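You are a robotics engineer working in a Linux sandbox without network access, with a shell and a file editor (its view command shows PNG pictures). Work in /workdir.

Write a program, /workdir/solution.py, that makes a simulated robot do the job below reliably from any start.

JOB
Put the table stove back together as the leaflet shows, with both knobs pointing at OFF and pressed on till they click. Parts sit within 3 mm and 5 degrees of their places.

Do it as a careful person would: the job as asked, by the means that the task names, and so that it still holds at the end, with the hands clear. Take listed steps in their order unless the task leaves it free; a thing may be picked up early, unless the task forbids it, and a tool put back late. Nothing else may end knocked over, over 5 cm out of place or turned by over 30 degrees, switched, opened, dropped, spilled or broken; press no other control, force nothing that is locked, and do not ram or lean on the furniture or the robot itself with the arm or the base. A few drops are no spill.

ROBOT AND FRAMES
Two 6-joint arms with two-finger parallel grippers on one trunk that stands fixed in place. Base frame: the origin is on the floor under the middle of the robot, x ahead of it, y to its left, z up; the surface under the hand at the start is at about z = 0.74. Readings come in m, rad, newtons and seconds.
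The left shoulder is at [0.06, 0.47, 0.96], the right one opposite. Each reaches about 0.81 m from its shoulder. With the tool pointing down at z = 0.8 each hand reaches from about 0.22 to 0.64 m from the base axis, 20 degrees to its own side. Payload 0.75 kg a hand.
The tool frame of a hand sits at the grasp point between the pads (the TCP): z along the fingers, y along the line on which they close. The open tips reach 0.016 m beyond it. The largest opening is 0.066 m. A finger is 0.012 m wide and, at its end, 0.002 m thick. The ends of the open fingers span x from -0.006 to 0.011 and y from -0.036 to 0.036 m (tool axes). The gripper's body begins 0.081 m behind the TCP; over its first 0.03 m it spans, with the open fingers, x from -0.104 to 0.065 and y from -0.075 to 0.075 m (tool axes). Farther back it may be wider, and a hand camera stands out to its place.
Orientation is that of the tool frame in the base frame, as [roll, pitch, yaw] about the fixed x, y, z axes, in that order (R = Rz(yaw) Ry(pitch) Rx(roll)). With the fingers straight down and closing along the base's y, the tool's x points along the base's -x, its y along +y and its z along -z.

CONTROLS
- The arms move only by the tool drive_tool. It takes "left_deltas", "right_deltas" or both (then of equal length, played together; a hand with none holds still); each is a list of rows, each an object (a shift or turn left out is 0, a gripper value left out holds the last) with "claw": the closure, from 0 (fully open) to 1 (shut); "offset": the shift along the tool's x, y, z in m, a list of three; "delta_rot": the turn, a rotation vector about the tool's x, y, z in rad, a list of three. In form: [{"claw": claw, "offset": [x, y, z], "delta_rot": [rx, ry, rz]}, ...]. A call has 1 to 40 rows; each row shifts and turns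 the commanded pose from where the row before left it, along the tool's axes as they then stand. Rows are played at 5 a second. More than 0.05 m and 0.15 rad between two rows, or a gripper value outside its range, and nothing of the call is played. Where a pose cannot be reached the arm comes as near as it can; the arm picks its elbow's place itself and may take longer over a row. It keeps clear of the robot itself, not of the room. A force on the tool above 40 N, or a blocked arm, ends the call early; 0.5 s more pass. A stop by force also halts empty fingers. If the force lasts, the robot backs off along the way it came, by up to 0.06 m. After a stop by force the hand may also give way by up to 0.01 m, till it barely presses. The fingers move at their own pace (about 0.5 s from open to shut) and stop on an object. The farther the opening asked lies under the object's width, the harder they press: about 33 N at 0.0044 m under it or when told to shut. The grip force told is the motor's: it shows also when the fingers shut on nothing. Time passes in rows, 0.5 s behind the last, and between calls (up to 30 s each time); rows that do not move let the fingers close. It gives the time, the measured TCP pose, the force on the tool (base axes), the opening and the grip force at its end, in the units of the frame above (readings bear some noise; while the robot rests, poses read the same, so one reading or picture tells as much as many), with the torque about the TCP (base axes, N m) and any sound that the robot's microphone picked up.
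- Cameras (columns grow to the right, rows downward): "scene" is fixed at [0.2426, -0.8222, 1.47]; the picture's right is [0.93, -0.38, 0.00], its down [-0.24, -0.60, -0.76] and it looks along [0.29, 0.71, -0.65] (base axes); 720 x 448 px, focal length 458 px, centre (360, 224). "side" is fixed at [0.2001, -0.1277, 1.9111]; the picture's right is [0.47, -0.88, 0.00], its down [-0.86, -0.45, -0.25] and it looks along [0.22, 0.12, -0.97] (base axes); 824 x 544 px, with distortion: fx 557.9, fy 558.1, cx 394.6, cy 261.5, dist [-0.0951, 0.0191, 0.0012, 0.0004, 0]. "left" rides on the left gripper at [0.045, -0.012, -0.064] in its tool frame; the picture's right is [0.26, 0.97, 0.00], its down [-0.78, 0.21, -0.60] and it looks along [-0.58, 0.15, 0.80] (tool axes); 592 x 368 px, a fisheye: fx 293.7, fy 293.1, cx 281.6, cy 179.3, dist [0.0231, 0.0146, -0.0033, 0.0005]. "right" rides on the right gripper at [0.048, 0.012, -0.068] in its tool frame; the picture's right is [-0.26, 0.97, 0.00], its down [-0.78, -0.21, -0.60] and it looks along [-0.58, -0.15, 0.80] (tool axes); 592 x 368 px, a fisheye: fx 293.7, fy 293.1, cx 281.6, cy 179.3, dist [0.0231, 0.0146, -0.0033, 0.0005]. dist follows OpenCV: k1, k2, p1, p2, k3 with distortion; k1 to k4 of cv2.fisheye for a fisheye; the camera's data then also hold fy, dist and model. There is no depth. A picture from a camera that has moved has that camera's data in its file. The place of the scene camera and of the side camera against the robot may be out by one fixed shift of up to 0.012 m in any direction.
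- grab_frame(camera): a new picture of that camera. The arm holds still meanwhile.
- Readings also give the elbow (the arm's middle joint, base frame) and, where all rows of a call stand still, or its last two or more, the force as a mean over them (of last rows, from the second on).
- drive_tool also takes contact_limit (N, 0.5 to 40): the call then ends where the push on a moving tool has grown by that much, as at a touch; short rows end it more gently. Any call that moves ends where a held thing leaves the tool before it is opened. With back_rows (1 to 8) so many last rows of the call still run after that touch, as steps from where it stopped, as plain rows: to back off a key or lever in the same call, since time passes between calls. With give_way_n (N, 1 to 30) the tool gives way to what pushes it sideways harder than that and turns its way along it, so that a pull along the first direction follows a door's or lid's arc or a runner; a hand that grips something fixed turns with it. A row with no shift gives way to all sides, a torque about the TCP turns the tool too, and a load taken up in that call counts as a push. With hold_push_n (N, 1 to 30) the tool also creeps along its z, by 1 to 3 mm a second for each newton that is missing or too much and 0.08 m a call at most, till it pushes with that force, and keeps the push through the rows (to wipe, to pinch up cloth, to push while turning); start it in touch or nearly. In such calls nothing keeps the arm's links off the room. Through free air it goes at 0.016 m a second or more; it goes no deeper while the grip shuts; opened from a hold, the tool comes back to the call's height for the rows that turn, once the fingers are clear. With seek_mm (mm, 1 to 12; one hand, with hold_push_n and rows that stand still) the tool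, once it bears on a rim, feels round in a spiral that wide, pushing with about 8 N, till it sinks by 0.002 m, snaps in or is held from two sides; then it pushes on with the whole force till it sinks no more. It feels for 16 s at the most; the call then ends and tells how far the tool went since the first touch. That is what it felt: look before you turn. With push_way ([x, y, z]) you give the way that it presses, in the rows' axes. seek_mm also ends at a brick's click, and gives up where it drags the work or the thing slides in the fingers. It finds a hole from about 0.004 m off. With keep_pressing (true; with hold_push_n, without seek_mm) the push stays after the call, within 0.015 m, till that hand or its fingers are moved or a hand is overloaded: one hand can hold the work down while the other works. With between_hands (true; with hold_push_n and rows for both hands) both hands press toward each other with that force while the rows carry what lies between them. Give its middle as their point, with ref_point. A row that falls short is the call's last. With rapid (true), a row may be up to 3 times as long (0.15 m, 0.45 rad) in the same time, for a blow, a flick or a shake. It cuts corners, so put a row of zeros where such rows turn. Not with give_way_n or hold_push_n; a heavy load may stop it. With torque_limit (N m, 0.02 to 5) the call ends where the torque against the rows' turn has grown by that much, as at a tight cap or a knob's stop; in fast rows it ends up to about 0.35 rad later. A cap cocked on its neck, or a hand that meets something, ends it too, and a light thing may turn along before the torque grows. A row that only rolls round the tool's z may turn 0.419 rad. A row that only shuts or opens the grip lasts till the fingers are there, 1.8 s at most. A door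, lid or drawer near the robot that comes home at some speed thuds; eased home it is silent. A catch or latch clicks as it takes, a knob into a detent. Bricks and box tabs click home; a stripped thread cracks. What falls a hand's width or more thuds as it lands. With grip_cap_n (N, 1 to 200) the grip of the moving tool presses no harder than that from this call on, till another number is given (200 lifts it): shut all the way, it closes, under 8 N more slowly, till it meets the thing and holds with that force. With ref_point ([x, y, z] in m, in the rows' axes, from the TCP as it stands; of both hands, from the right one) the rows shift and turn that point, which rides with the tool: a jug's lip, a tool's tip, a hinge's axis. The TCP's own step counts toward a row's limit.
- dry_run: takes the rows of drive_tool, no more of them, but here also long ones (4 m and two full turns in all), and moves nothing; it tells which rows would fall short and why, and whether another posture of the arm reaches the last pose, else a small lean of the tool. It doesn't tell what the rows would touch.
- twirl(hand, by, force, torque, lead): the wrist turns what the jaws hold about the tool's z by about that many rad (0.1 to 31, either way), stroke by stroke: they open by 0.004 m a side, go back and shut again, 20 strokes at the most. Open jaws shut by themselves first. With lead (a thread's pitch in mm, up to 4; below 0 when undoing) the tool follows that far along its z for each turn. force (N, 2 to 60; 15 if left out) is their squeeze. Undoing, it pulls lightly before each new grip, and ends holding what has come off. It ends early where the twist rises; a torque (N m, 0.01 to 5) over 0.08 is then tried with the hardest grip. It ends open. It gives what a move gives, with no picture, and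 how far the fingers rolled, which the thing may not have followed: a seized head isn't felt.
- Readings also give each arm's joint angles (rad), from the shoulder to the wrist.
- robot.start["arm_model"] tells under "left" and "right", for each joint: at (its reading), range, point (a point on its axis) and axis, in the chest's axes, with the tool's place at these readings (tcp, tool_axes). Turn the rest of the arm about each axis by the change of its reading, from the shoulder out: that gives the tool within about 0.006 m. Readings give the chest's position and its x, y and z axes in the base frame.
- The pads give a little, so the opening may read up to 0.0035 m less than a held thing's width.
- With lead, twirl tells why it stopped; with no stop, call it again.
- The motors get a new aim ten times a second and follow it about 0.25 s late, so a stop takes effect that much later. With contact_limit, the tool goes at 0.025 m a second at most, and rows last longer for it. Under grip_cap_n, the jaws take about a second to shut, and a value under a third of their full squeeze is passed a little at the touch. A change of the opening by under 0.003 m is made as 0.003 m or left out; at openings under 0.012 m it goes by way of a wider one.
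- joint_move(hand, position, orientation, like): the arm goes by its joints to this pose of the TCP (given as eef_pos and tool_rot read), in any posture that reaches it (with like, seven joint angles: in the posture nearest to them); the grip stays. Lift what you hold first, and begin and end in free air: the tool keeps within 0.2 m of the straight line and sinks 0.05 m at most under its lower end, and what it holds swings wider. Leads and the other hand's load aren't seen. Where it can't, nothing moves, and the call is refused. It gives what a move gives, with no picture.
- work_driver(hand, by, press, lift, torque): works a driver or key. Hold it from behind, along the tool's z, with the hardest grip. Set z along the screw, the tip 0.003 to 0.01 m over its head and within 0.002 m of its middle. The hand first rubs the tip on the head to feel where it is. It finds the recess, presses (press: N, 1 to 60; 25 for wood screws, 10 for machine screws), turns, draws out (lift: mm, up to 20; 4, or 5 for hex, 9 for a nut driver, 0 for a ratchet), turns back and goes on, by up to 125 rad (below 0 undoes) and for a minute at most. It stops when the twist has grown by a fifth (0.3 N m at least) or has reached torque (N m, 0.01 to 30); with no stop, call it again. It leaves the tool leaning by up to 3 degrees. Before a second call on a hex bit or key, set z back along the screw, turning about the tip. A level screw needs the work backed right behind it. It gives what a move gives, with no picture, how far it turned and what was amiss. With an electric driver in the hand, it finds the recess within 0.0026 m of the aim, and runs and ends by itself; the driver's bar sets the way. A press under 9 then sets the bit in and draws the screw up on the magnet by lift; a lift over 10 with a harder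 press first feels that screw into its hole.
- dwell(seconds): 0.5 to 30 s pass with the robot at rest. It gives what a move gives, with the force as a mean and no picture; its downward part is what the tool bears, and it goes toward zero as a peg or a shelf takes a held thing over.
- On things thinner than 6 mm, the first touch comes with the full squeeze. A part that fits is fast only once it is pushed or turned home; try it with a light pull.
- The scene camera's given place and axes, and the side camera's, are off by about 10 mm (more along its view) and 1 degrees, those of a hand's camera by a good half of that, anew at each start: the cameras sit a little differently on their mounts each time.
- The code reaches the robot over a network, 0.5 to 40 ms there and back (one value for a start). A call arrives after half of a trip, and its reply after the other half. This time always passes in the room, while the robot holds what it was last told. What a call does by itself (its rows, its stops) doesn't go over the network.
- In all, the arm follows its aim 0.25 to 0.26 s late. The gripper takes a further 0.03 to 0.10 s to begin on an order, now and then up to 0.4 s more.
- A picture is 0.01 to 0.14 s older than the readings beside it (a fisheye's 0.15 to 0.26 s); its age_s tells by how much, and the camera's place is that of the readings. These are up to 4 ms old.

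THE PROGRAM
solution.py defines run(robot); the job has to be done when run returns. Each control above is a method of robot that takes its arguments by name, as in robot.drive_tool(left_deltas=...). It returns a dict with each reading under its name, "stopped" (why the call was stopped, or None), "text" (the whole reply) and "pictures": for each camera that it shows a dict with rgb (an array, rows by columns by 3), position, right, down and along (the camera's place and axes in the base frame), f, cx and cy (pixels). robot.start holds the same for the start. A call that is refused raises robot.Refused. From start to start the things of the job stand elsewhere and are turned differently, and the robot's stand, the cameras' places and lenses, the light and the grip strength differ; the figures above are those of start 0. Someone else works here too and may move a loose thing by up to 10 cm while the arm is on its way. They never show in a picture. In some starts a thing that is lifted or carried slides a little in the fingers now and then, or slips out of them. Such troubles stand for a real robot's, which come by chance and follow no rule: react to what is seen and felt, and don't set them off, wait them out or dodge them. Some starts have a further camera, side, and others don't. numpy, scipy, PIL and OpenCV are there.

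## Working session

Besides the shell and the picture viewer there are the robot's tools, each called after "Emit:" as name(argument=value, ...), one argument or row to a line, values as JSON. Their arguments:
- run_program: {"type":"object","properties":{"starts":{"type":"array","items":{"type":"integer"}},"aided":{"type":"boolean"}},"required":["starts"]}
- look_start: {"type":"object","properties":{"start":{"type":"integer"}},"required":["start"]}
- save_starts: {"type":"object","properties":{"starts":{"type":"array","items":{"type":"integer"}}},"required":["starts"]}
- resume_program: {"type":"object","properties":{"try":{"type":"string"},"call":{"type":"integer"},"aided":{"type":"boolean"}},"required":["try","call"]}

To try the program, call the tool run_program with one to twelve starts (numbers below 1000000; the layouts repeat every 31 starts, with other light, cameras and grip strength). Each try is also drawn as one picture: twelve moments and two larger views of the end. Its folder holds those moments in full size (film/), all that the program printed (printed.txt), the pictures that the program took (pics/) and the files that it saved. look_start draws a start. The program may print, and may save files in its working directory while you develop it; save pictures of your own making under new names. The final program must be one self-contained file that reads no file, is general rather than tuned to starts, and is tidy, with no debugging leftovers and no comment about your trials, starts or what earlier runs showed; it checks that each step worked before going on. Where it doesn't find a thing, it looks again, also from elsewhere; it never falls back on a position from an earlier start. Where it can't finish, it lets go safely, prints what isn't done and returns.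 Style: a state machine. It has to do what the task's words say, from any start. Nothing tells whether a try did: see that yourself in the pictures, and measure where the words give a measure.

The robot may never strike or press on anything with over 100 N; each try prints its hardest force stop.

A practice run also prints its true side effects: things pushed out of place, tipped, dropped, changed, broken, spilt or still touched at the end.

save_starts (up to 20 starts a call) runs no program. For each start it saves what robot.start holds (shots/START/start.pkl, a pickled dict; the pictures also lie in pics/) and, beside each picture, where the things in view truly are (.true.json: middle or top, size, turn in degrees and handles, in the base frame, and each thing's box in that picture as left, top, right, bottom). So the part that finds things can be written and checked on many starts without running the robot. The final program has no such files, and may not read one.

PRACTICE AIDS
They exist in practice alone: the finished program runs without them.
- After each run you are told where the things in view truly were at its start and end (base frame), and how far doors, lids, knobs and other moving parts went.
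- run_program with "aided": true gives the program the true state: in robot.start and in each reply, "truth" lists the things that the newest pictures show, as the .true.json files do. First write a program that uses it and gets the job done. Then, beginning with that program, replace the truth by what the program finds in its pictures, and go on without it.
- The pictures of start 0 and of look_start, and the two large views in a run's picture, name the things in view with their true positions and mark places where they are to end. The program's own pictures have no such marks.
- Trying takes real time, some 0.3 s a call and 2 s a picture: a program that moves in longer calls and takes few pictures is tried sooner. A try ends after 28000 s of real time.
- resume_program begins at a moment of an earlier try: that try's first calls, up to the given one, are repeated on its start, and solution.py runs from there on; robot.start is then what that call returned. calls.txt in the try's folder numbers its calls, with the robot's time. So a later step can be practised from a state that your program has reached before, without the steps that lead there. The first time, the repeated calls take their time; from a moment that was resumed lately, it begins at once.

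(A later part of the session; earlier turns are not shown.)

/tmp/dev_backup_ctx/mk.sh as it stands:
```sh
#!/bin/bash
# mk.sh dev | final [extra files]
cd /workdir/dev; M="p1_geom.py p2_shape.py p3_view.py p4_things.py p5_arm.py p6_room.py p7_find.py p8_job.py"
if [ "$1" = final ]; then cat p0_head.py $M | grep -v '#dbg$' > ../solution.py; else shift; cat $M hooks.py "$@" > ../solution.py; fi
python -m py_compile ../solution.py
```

```bash
cd /workdir/dev; ./mk.sh final; grep -nE 'note\(|keep\(|dbg' ../solution.py | head; awk 'length>120' ../solution.py | wc -l; wc -l ../solution.py; mkdir -p try_075; cp ../solution.py p*.py try_075/; cat p8_job.py
```

```text
0
1919 ../solution.py


# ---------------------------------------------------------------------------
# The job, as a state machine: each state is a method that returns the next
# ---------------------------------------------------------------------------

# Looks: the aim in the stove's frame (mm) on the left side, heading and lean (degrees), distance (mm)
CALIBRATION_LOOKS = [(-60, 60, -20, 0, 300), (-45, 80, -60, 20, 240), (-35, 80, 5, 30, 220), (-20, 110, -95, 25, 320),
                     (-110, 60, -10, 15, 340)]
SURVEY_LOOKS = [(-195, 50, -30, 5, 250), (-200, 170, 10, 0, 250), (-200, 290, -10, 0, 270), (-140, 420, 0, 0, 320),
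                (70, 420, 0, 10, 310)]
STOVE_LOOKS = [(10, 120, -30, 15, 230), (-80, 45, -30, 15, 210)]
SLACK = np.array([0.9, 0.9, 1.5, 25, 25, 30]) * 0.001
NO_LOAD = np.zeros((0, 3))
FIRM_TOUCH, KNOB_PUSHES = 15, (13, 16, 19, 22, 25, 28)
MOST_TRIES, MOST_TROUBLES = 8, 40


class Hindered(Exception):
    """A move could not be made."""


class Job:
    def __init__(self, robot):
        self.robot, self.room = robot, Room()
        self.arms = [Arm(robot, name) for name in SHOULDERS]
        self.part = self.plan = self.arm = None
        self.held = self.taken_at = self.target = None
        self.stove_doubted = self.stove_checked = False
        self.troubles = self.inspections = 0

    def run(self):
        state = self.calibrate
        while state:
            note(state.__name__, self.part)  #dbg
            try:
                state = state()
            except (Hindered, self.robot.Refused) as trouble:
                print(f'{self.part or "looking"}: {trouble}')
                note('  TROUBLE', trouble)  #dbg
                self.troubles += 1
                if state == self.finish:
                    return
                if self.troubles > MOST_TROUBLES:
                    state = self.finish
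                else:
                    state = self.let_down if state == self.put_back else self.recover

    # -- Moving and looking

    def travel(self, arm, target):
        """Takes a hand to the target through free air, with the other hand at its home."""
        other = self.arms[1 - self.arms.index(arm)]
        if target is not arm.home and norm(other.tool[:3, 3] - other.home[:3, 3]) > 0.03:
            self.travel(other, other.home)
        holding = arm is self.arm and self.held is not None
        route = self.room.route(arm, target, apply(inverse(self.held), self.part.kind.hull) if holding else NO_LOAD)
        if route is None:
            raise Hindered('no clear way')
        for joints in route:
            if abs(joints - arm.joints).max() > 0.04 and not arm.sweep(joints):
                raise Hindered(arm.reply['stopped'])
        self.glide(arm, target)

    @staticmethod
    def glide(arm, target, pace=0.012):
        if not arm.glide(target, pace):
            raise Hindered(arm.reply['stopped'] or 'out of reach')

    def look_at(self, arm, aim, heading, lean, distance):
        """A view of a point, or None where the arm cannot get one."""
        tool = self.room.gaze(arm, aim, heading, lean, distance)
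        if tool is None:
            return None
        self.travel(arm, tool)
        return arm.look()

    def look_round(self, arm, looks, height):
        side = 1 if arm.name == 'left' else -1
        for x, y, heading, lean, distance in looks:
            aim = apply(self.room.stove, [x * MM, side * y * MM, height - STOVE_Z])
            view = self.look_at(arm, aim, side * heading * DEG, lean * DEG, distance * MM)
            if view:
                yield view

    def nearest_arm(self, point):
        return min(self.arms, key=lambda arm: norm(point - SHOULDERS[arm.name]))

    def stove_shape(self):
        return stove_shape([part.side for part in self.room.parts if part.kind is BOWL and part.seated])

    def covers(self):
        return [(part.kind.shape, part.place) for part in self.room.parts if part.seated and part.kind is not BOWL]

    def offset_in(self, view, near):
        """By how much the view shows the stove, near a point, away from where it is known to be."""
        stove = self.room.stove
        view.covers += self.covers()
        found = fit([view], self.stove_shape(), stove, 0.0013, 0.004)
        offset = apply(found.place @ inverse(stove), near) - near
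        note(f'  stove q{found.quality:.2f}/{found.met}', offset * 1000); keep(view, None, found.place, 'stove')  #dbg
        self.stove_doubted = found.quality < 0.6 or norm(offset) > 0.003
        return offset if found.quality > 0.55 else np.zeros(3)

    def adopt(self, fits, wanted):
        """Gives the best of the fits (kind, fit) to those of the wanted parts that have no place yet."""
        for kind, found in sorted(fits, key=lambda pair: -pair[1].score):
            part = next((part for part in wanted if part.kind is kind and part.place is None), None)
            if part is None:
                continue
            failed_there = sum(norm(found.place[:3, 3] - spot) < 0.02 for spot, _ in part.failures)
            if found.score < 0.53 + 0.06 * failed_there - 0.015 * part.tries:
                continue
            rivals = [other for other in self.room.parts if overlap(kind, found.place, other)]
            if all(not other.seated and other not in wanted and other.score < found.score + 0.03 for other in rivals):
                for other in rivals:
                    other.place = None
                part.place, part.score = found.place, found.score
                note_fit(self, part, found, 'adopt')  #dbg
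        for left, right in zip(self.room.parts[::2], self.room.parts[1::2]):
            if left.kind is right.kind and not left.seated and not right.seated:
                aside = [0 if part.place is None else apply(inverse(self.room.stove), part.place[:3, 3])[1]
                         for part in (left, right)]
                if aside[0] < aside[1]:
                    left.place, right.place, left.score, right.score = right.place, left.place, right.score, left.score

    def holds(self):
        low, high = self.part.kind.widths
        return low < self.arm.opening < high

    def look_at_load(self):
        """Measures how the part sits in the fingers, and gives the view."""
        kind, view, tool = self.part.kind, self.arm.look(), self.arm.tool
        if not self.holds():
            raise Hindered('it slipped out')
        found = fit_in_hand(view, kind, tool, self.held)
        note(f'  load w {self.arm.opening*1000:.1f} {self.arm.squeeze:.0f}N q{found.quality:.2f}/{found.met}', difference(inverse(self.held) @ pose(kind.middle), inverse(tool) @ found.place @ pose(kind.middle))[:5] * 1000, true_of(self, view, kind, found.place)); keep(view, kind, found.place, 'load')  #dbg
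        if found.quality > 0.5:
            self.held = inverse(found.place) @ tool
        view.covers = [(kind.shape, tool @ inverse(self.held))]
        return view

    def lift_height(self):
        """How far the part has to rise from where it lay to be free of what stands beside it."""
        hull = apply(shifted(self.taken_at, 0.035 * UP) @ inverse(self.held), self.part.kind.hull)
        return 0.095 if self.part.kind is BOWL or self.room.gaps(hull, self.part) < 0.008 else 0.035

    # -- States

    def calibrate(self):
        """Finds the stove, and from pictures of it how far arms and cameras are from their readings."""
        shape, seen = stove_shape(), []

        def sight(arm, view, reach, turn):
            found = search_stove(view, shape, self.room.stove, reach, turn)
            note('  stove', arm.name, f'{found.quality:.2f}/{found.met}', quiet=True)  #dbg
            if found.quality > 0.6 and found.met > 60:
                seen.append((arm, view.joints, inverse(view.camera) @ found.place, found.information))
                self.room.stove = calibrate(self.arms, seen, found.place if len(seen) == 1 else self.room.stove)

        views = {arm: [arm.view_of(self.robot.start)] for arm in self.arms}
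        for arm in self.arms:
            arm.find_mount(views[arm])
            sight(arm, views[arm][0], 0.2, 15 * DEG)
        for arm in self.arms:
            for k, look in enumerate(CALIBRATION_LOOKS):
                arm.grip(0.033 if k in (0, 2) else FULL_OPENING)
                for view in self.look_round(arm, [look], STOVE_Z if seen else STOVE_Z + 0.08):
                    views[arm].append(view)
                    if k in (0, 4):
                        arm.find_mount(views[arm])
                    sight(arm, view, *((0.05, 7 * DEG) if seen else (0.2, 15 * DEG)))
        if min(sum(sighting[0] is arm for sighting in seen) for arm in self.arms) < 2:
            print('the stove was not found')
            return self.finish
        self.room.stove_known = True
        return self.survey

    def survey(self):
        """Finds the loose parts."""
        views = [view for arm in reversed(self.arms) for view in self.look_round(arm, SURVEY_LOOKS, BOARD_Z)]
        stove, parts = self.room.stove, self.room.parts
        kinds = list({part.kind: None for part in parts})
        self.adopt([(kind, found) for kind in kinds for found in sightings(views, kind, stove)], parts)
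        return self.choose

    def check_stove(self):
        """Finds the stove anew with a free hand's camera, in case it has been moved."""
        holding, shape, old = self.held is not None, self.stove_shape(), self.room.stove
        arm = next(arm for arm in self.arms if (arm is self.arm) != holding)
        arm.grip(FULL_OPENING)
        views = list(self.look_round(arm, CALIBRATION_LOOKS[2:], STOVE_Z))
        for view in views:
            view.covers = self.covers()
        guesses = [old] + [search_stove(view, shape, old, 0.11, 15 * DEG).place for view in views]
        stove = level_stove(views, shape, guesses)
        note('  stove now', difference(old, stove) * 1000)  #dbg
        self.stove_doubted, self.stove_checked = False, True
        if abs(apply(inverse(old) @ stove, STOVE_CORNERS) - STOVE_CORNERS).max() > 0.0035:
            self.room.move_stove(stove)
            self.plan.goal = stove @ inverse(old) @ self.plan.goal
            if not holding:
                self.part.place, self.part.seated = None, False
        return self.carry if holding else self.choose

    def choose(self):
        """Takes up the first step of the leaflet that is not done."""
        self.part = next((part for part in self.room.parts if not (part.seated and part.centred)), None)
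        if self.part is None:
            return self.inspect if self.inspections < 3 else self.finish
        self.part.tries += 1
        if self.part.seated:
            self.part.centred = self.part.tries > MOST_TRIES
            return self.check_bowl
        if self.part.tries > MOST_TRIES:
            return self.finish
        return self.find if self.part.place is None else self.approach

    def find(self):
        """Looks for the part: first where it was last seen, then all over the table."""
        part, stove = self.part, self.room.stove
        own = next(arm for arm in self.arms if arm.name == part.side)

        def looks():
            if part.last_seen is not None:
                arm = self.nearest_arm(part.last_seen)
                arm.grip(FULL_OPENING)
                spot = ground(stove, part.last_seen)
                x, y, _ = spot - SHOULDERS[arm.name]
                for turn in (-35, 35):
                    yield self.look_at(arm, spot, math.atan2(y, x) + turn * DEG, 10 * DEG, 0.25)
            for arm in sorted(self.arms, key=lambda arm: arm is not own):
                arm.grip(FULL_OPENING)
                yield from self.look_round(arm, SURVEY_LOOKS, BOARD_Z)
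                yield from self.look_round(arm, STOVE_LOOKS, STOVE_Z)

        views = []
        for view in filter(None, looks()):
            views.append(view)
            if len(views) >= 2:
                fits = sightings(views[-2:], part.kind, stove)
                fits.append(best_fit(views[-2:], part.kind.shape, [part.seat(stove)], 0.006, 0.002, (-0.002, 0.002)))
                if len(views) == 2 and part.last_seen is not None and part.kind.family in ('bowl', 'cap', 'support'):
                    fits.append(leaning_fit(views, part.kind, stove, part.last_seen))
                if part.kind.family == 'cap':
                    fits.append(fit_in_bowl(views[-2:], part.kind, stove))
                if part.kind is BOWL:
                    fits = [found for found in fits if not at_bare_well(views[-2:], stove, found.place)]
                self.adopt([(part.kind, found) for found in fits], [part])
                if part.place is not None:
                    part.judge(stove)
                    return self.choose if part.seated else self.approach
        return self.choose

    def approach(self):
        """Brings a hand before the part and looks at it from there, till plan and picture agree."""
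        part, stove, near = self.part, self.room.stove, None
        if part.kind is BOWL and norm((part.place - part.seat(stove))[:3, 3]) < 0.025:
            return self.slide_bowl
        for _ in range(4):
            self.plan = plan = self.room.plan(self.arms, part, near)
            if plan is None:
                note('  NO PLAN')  #dbg
                break
            arm, tool, part.last_seen = plan.arm, plan.start @ plan.take, apply(part.place, part.kind.middle)
            note(f'  plan {arm.name} cost {plan.cost:.2f} lean {tilt_of(-tool)/DEG:.0f}>{tilt_of(-plan.goal@plan.give)/DEG:.0f} final {plan.final}')  #dbg
            if near is not None and arm is self.arm and (abs(difference(near, tool)) < [0.02] * 3 + [0.3] * 3).all():
                return self.take
            self.arm, near = arm, tool
            arm.grip(part.kind.opening)
            before, top = tool @ pose([0, 0, -0.035]), apply(part.place, part.kind.hull)[:, 2].max()
            self.travel(arm, shifted(before, max(top + 0.038 - before[2, 3], 0.012) * UP))
            view = arm.look()
            view.covers = self.covers()
            fits = [closer_fit([view], part.kind, stove, part.place)]
            if part.kind.family == 'cap' and over_well(stove, part.last_seen):
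                fits.append(fit_in_bowl([view], part.kind, stove))
            found = side_up(view, part.kind, max(fits, key=lambda found: found.score))
            note_fit(self, part, found, 'pre')  #dbg
            if not convinces(view, part.kind, found):
                part.failures.append((part.place[:3, 3], tool))
                break
            part.place = found.place
        part.place = None
        return self.choose

    def take(self):
        """Closes the fingers on the part and lifts it; a small one gently held, as a hard grip could shoot it away."""
        part, plan, arm = self.part, self.plan, self.arm
        tool = plan.start @ plan.take
        part.failures.append((part.place[:3, 3], tool))
        self.glide(arm, tool @ BACK)
        arm.settle(tool @ BACK, PAD, 1.4 * SLACK, 4)
        self.glide(arm, tool, 0.005)
        if norm(arm.miss(tool, PAD, arm.joints)[:3]) > 0.008:
            raise Hindered('the fingers met something')
        arm.settle(tool, PAD, 1.3 * SLACK, 5)
        miss = arm.miss(tool, PAD, arm.joints)[:3] * 1000  #dbg
        arm.grip(0)
        note(f'  closed {arm.opening*1000:.1f} {arm.squeeze:.0f}', miss)  #dbg
        if not self.holds():
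            raise Hindered('the grip missed')
        part.failures.pop()
        step = difference(plan.take @ pose(PAD), inverse(plan.start) @ arm.tool @ pose(PAD))
        as_met = nudged(plan.hold @ pose(PAD), step * [1, 0, 1, 0, 1, 0]) @ pose(-PAD)
        self.held = plan.hold if part.kind is BOWL else as_met
        self.taken_at, self.stove_checked, arm.sounds = arm.tool, False, ''
        if part.kind is KNOB and part.sits(self.room.stove):
            return self.press
        way_out, part.place, part.clicked = self.room.way_out(part), None, False
        if part.kind not in (BOWL, SUPPORT):
            arm.grip(0, GENTLE_SQUEEZE)
        self.glide(arm, shifted(arm.tool, way_out), 0.003)
        self.glide(arm, shifted(arm.tool, self.lift_height() * UP), 0.008)
        self.look_at_load()
        return self.carry

    def carry(self):
        """Carries the part to above its goal, and measures part and goal in one picture."""
        kind, plan, arm = self.part.kind, self.plan, self.arm
        tool = plan.goal @ (plan.give if kind is BOWL else self.held)
        lowest = apply(tool @ inverse(self.held), kind.hull)[:, 2].min()
        self.travel(arm, shifted(tool, (plan.mouth + 0.018 - lowest) * UP))
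        arm.grip(0)
        self.target = shifted(plan.goal, self.offset_in(self.look_at_load(), plan.goal[:3, 3]))
        if self.stove_doubted and not self.stove_checked:
            return self.check_stove
        return self.lay_bowl if kind is BOWL else self.set_down

    def lay_bowl(self):
        """Lands the far edge of the hanging bowl behind the well, and lowers the near edge."""
        arm = self.arm
        tool = self.target @ self.plan.give
        hanging, pads = tool @ inverse(self.held), apply(tool, PAD)
        level = pose(pads, swing(hanging[:3, 2], UP)) @ pose(-pads) @ hanging
        onward = unit((level[:3, 3] - pads) * [1, 1, 0])
        far, goal = BOWL.radius * onward - BOWL.seat * UP, self.target[:3, 3] - 0.002 * onward
        landing = shifted(tool, goal + far - apply(hanging @ inverse(level), level[:3, 3] + far))
        ending = shifted(tool, goal - level[:3, 3] + 0.018 * UP)
        self.glide(arm, shifted(landing, 0.008 * UP), 0.008)
        arm.settle(shifted(landing, 0.008 * UP), PAD, 2 * SLACK, 3)
        self.glide(arm, landing, 0.004)
        self.glide(arm, ending, 0.005)
        arm.settle(ending, PAD, 2 * SLACK, 2)
        note('  end miss', arm.miss(ending, PAD, arm.joints)[:3] * 1000, f'w {arm.opening*1000:.1f}', 'far', self.room.stove[:3, :3].T @ onward)  #dbg
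        self.part.place, self.held = self.target, None
        o = f'  release F {arm.force}'  #dbg
        arm.grip(0.026)
        o += f' {arm.force}'  #dbg
        self.glide(arm, shifted(arm.tool, 0.002 * UP - 0.014 * onward), 0.003)
        note(o, arm.force)  #dbg
        return self.withdraw

    def set_down(self):
        """Lowers the part to its goal; where it stands on a rim, feels for the hole."""
        kind, plan, arm = self.part.kind, self.plan, self.arm
        tool, foot = self.target @ self.held, inverse(self.held)[:3, 3]
        over = shifted(tool, (plan.mouth + 0.003 - plan.goal[2, 3]) * UP)
        self.glide(arm, over, 0.005)
        arm.settle(over, foot, SLACK)
        o = f'  down {arm.miss(over, foot, arm.joints)[:3]*1000}'  #dbg

        def height():
            return -arm.miss(tool, foot, arm.joints)[2]

        stalls = 0
        while height() > 0.0025 and stalls < 2:
            before = height()
            self.glide(arm, shifted(tool, max(before - 0.005, 0.0005) * UP), 0.002)
            stalls = stalls + (2 if arm.force[2] > FIRM_TOUCH else 1) if before - height() < 0.001 else 0
            m = arm.miss(tool, foot, arm.joints) * -1000; o += f' ({m[0]:.1f},{m[1]:.1f},{m[2]:.1f})F{arm.force[2]:.0f}'  #dbg
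        note(o)  #dbg
        standing = 0.008 if kind is KNOB else 0.0045
        if height() > standing and plan.final and kind is not SUPPORT:
            arm.seek(8)
            note('  sought', arm.miss(tool, foot, arm.joints)[:3] * -1000, arm.force)  #dbg
        if not self.holds():
            raise Hindered('it slipped out')
        if height() > standing:
            return self.lift_off
        if kind is KNOB and plan.final:
            return self.press
        if arm.force[2] < FIRM_TOUCH:
            arm.settle(shifted(tool, (max(height(), 0) + 0.0005) * UP), foot, SLACK * [1, 1, 1.3, 1, 1, 1], 6)
        note('  rest', arm.miss(tool, foot, arm.joints)[:3] * -1000)  #dbg
        return self.let_go

    def press(self):
        """Presses the knob on, harder and harder till it clicks."""
        arm, part = self.arm, self.part
        before = arm.tool  #dbg
        for force in KNOB_PUSHES:
            if not arm.bear_down(force) or arm.heard_click() or part.clicked:
                break
        note('  press', force, arm.force, arm.heard_click(), (arm.tool - before)[:3, 3] * 1000, rotvec(arm.tool[:3, :3] @ before[:3, :3].T) / DEG, f'elbow {arm.joints[2]:.2f}')  #dbg
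        arm.ease_off()
        part.clicked |= arm.heard_click()
        note('  eased', arm.force, (arm.tool - before)[:3, 3] * 1000)  #dbg
        return self.let_go if part.clicked else self.lift_off

    def lift_off(self):
        """Lifts a part that has not gone home, to aim it anew or, now and then, to take it anew."""
        self.glide(self.arm, shifted(self.arm.tool, 0.018 * UP), 0.004)
        self.part.tries += 1
        return self.carry if self.part.tries % 4 else self.put_back

    def let_go(self):
        self.part.place, self.held = self.arm.tool @ inverse(self.held), None
        self.arm.grip(self.part.kind.opening)
        return self.withdraw

    def withdraw(self):
        """Draws the hand back, and sees whether the part sits in its place."""
        part, stove, arm = self.part, self.room.stove, self.arm
        part.last_seen = part.place[:3, 3]
        self.glide(arm, shifted(arm.tool @ pose([0, 0, -0.012]), 0.008 * UP), 0.004)
        self.glide(arm, shifted(arm.tool @ pose([0, 0, -0.025]), 0.012 * UP), 0.008)
        arm.grip(FULL_OPENING)
        view = arm.look()
        guesses = [part.place, pose(part.seat(stove)[:3, 3], self.plan.goal[:3, :3])][:1 + self.plan.final]
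        found = best_fit([view], part.kind.shape, guesses, 0.006, 0.0015, (-0.002, 0.002), 0.003, 0.05)
        found = side_up(view, part.kind, found)
        trusted = convinces(view, part.kind, found)
        view.covers = [(part.kind.shape, found.place)] * (part.kind is not BOWL)
        part.seated = part.kind is BOWL
        found.place = shifted(found.place, -self.offset_in(view, part.last_seen))
        note_after(self, view, found)  #dbg
        part.place, part.score = found.place if trusted else None, found.score
        part.judge(stove)
        if part.kind is BOWL and not part.seated:
            part.place = None
        return self.check_stove if self.stove_doubted else self.choose

    def slide_bowl(self):
        """Presses on the raised side of a bowl that is wedged in its well, and slides it home."""
        part, seat = self.part, self.part.seat(self.room.stove)
        self.arm = arm = self.nearest_arm(seat[:3, 3])
        flange = 0.070 * unit((part.place - seat)[:3, 3] * [1, 1, 0]) + BOWL.height * UP
        end = seat[:3, 3] + flange
        tools = pokes(arm, end)
        tool = tools[self.room.hand_cost(arm, tools, part).argmin()]
        start = shifted(tool, part.place[:3, 3] + swing(UP, part.place[:3, 2]) @ flange - end)
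        note('  slide', (part.place - seat)[:3, 3] * 1000, (start - tool)[:3, 3] * 1000, f'lean {tilt_of(-tool)/DEG:.0f}')  #dbg
        arm.grip(0)
        self.travel(arm, shifted(start, 0.03 * UP))
        self.glide(arm, shifted(start, 0.004 * UP), 0.006)
        arm.settle(shifted(start, 0.004 * UP), PAD, 2 * SLACK, 3)
        self.glide(arm, shifted(start, -0.005 * UP), 0.002)
        note('  slid', arm.miss(start, PAD, arm.joints)[:3] * -1000, arm.force)  #dbg
        self.glide(arm, shifted(tool, -0.002 * UP), 0.002)
        note('  slid', arm.miss(tool, PAD, arm.joints)[:3] * -1000, arm.force)  #dbg
        self.glide(arm, shifted(arm.tool, 0.03 * UP), 0.006)
        part.place, part.last_seen = None, end - flange
        return self.choose

    def check_bowl(self):
        """The bowl has play in its well: sees whether it has to be pushed to the middle."""
        part, stove = self.part, self.room.stove
        jet = part.seat(stove)[:3, 3] - BOWL.seat * UP
        self.arm = arm = self.nearest_arm(jet)
        arm.grip(FULL_OPENING)
        x, y, _ = jet - SHOULDERS[arm.name]
        views = (self.look_at(arm, jet, math.atan2(y, x) + turn * DEG, 20 * DEG, 0.17) for turn in (0, 35, -35))
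        offsets = (bowl_offset(view, part, stove) for view in views if view)
        offset = next((offset for offset in offsets if offset is not None), None)
        if offset is not None and norm(offset) > 0.0015 and len(part.pushes) < MOST_TRIES:
            push = self.room.push(arm, part, offset)
            if push:
                part.pushes.append(push)
                return self.push_bowl
        if offset is None or norm(offset) > 0.003:
            print(f'the {part} may lie off the middle of its well')
        part.centred = True
        return self.choose

    def push_bowl(self):
        """Pushes the bowl from inside with the shut fingers: farther after a short push, less after a long one."""
        part, arm = self.part, self.arm
        seat, (way, tool) = part.seat(self.room.stove), part.pushes[-1]
        aim = 0.0008 * sum(first @ second for (first, _), (second, _) in zip(part.pushes, part.pushes[1:])) - 0.0009
        arm.grip(0)
        self.travel(arm, shifted(tool, 0.03 * UP - 0.012 * way))
        self.glide(arm, shifted(tool, -0.012 * way), 0.008)
        arm.settle(shifted(tool, -0.009 * way), PAD, 2 * SLACK, 3)
        o = f'  pushing {aim * 1000:.1f}'  #dbg
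        for step in range(8):
            short = aim - driven_to(arm.tool, seat, way)
            o += f' {driven_to(arm.tool, seat, way) * 1000:.1f}'  #dbg
            if short < 0.0011:
                break
            self.glide(arm, shifted(tool, (aim - 0.35 * min(short, 0.009) + 0.0004 * step) * way), 0.002)
        note(o, arm.miss(tool, PAD, arm.joints)[:3] * -1000)  #dbg
        self.glide(arm, shifted(tool, -0.012 * way), 0.005)
        self.glide(arm, shifted(tool, 0.03 * UP - 0.012 * way), 0.008)
        return self.check_bowl

    def recover(self):
        """After a hindered move or a lost grip: frees the hand, and has the part looked for anew."""
        if self.held is not None and self.holds():
            return self.put_back
        if self.held is not None:
            self.part.last_seen, self.held = apply(self.arm.tool, PAD), None
        for arm in self.arms:
            if arm.tool[2, 3] < 0.9:
                if self.part and arm.opening > 0.0005:
                    arm.grip(max(arm.opening, self.part.kind.opening))
                arm.glide(shifted(arm.tool @ pose([0, 0, -0.02]), 0.03 * UP), 0.008)
        if self.part is None:
            return self.survey if self.room.stove_known else self.calibrate
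        if not self.part.seated:
            self.part.place = None
        return self.choose

    def put_back(self):
        """Takes the part back to where it came from."""
        self.glide(self.arm, shifted(self.arm.tool, 0.02 * UP), 0.005)
        self.travel(self.arm, shifted(self.taken_at, self.lift_height() * UP))
        return self.let_down

    def let_down(self):
        """Lowers the part till it is borne, and opens the fingers."""
        arm = self.arm
        for _ in range(60):
            before = arm.tool
            if not arm.glide(shifted(before, -0.006 * UP), 0.004) or arm.force[2] > 9 or before[2, 3] < TABLE_Z + 0.02:
                break
        self.part.last_seen, self.held = apply(arm.tool, PAD), None
        return self.recover

    def inspect(self):
        """Looks the stove over, and has whatever is no longer in its place done again."""
        self.inspections += 1
        for arm in self.arms:
            arm.grip(FULL_OPENING)
            views = list(self.look_round(arm, STOVE_LOOKS, STOVE_Z))
            for part in self.room.parts[4:]:
                shown = seeing(views, part.kind, part.place) if part.side == arm.name else []
                if shown:
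                    found = best_fit(shown, part.kind.shape, [part.place], 0.004, 0.002, shift=0.003, turn=0.04)
                    note_fit(self, part, found, 'inspect')  #dbg
                    part.place = found.place if found.score > 0.25 else None
                    if not part.sits(self.room.stove, 0.006):
                        part.seated, part.place = False, None
        return self.finish if all(part.seated for part in self.room.parts) else self.choose

    def finish(self):
        """Tells what is not done, lets go, and takes the hands away."""
        for part in self.room.parts:
            if not part.seated:
                print(f'not done: the {part} is not in its place')
        if self.held is not None:
            self.let_down()
            self.recover()
        for arm in self.arms:
            self.travel(arm, arm.home)


def run(robot):
    Job(robot).run()
```

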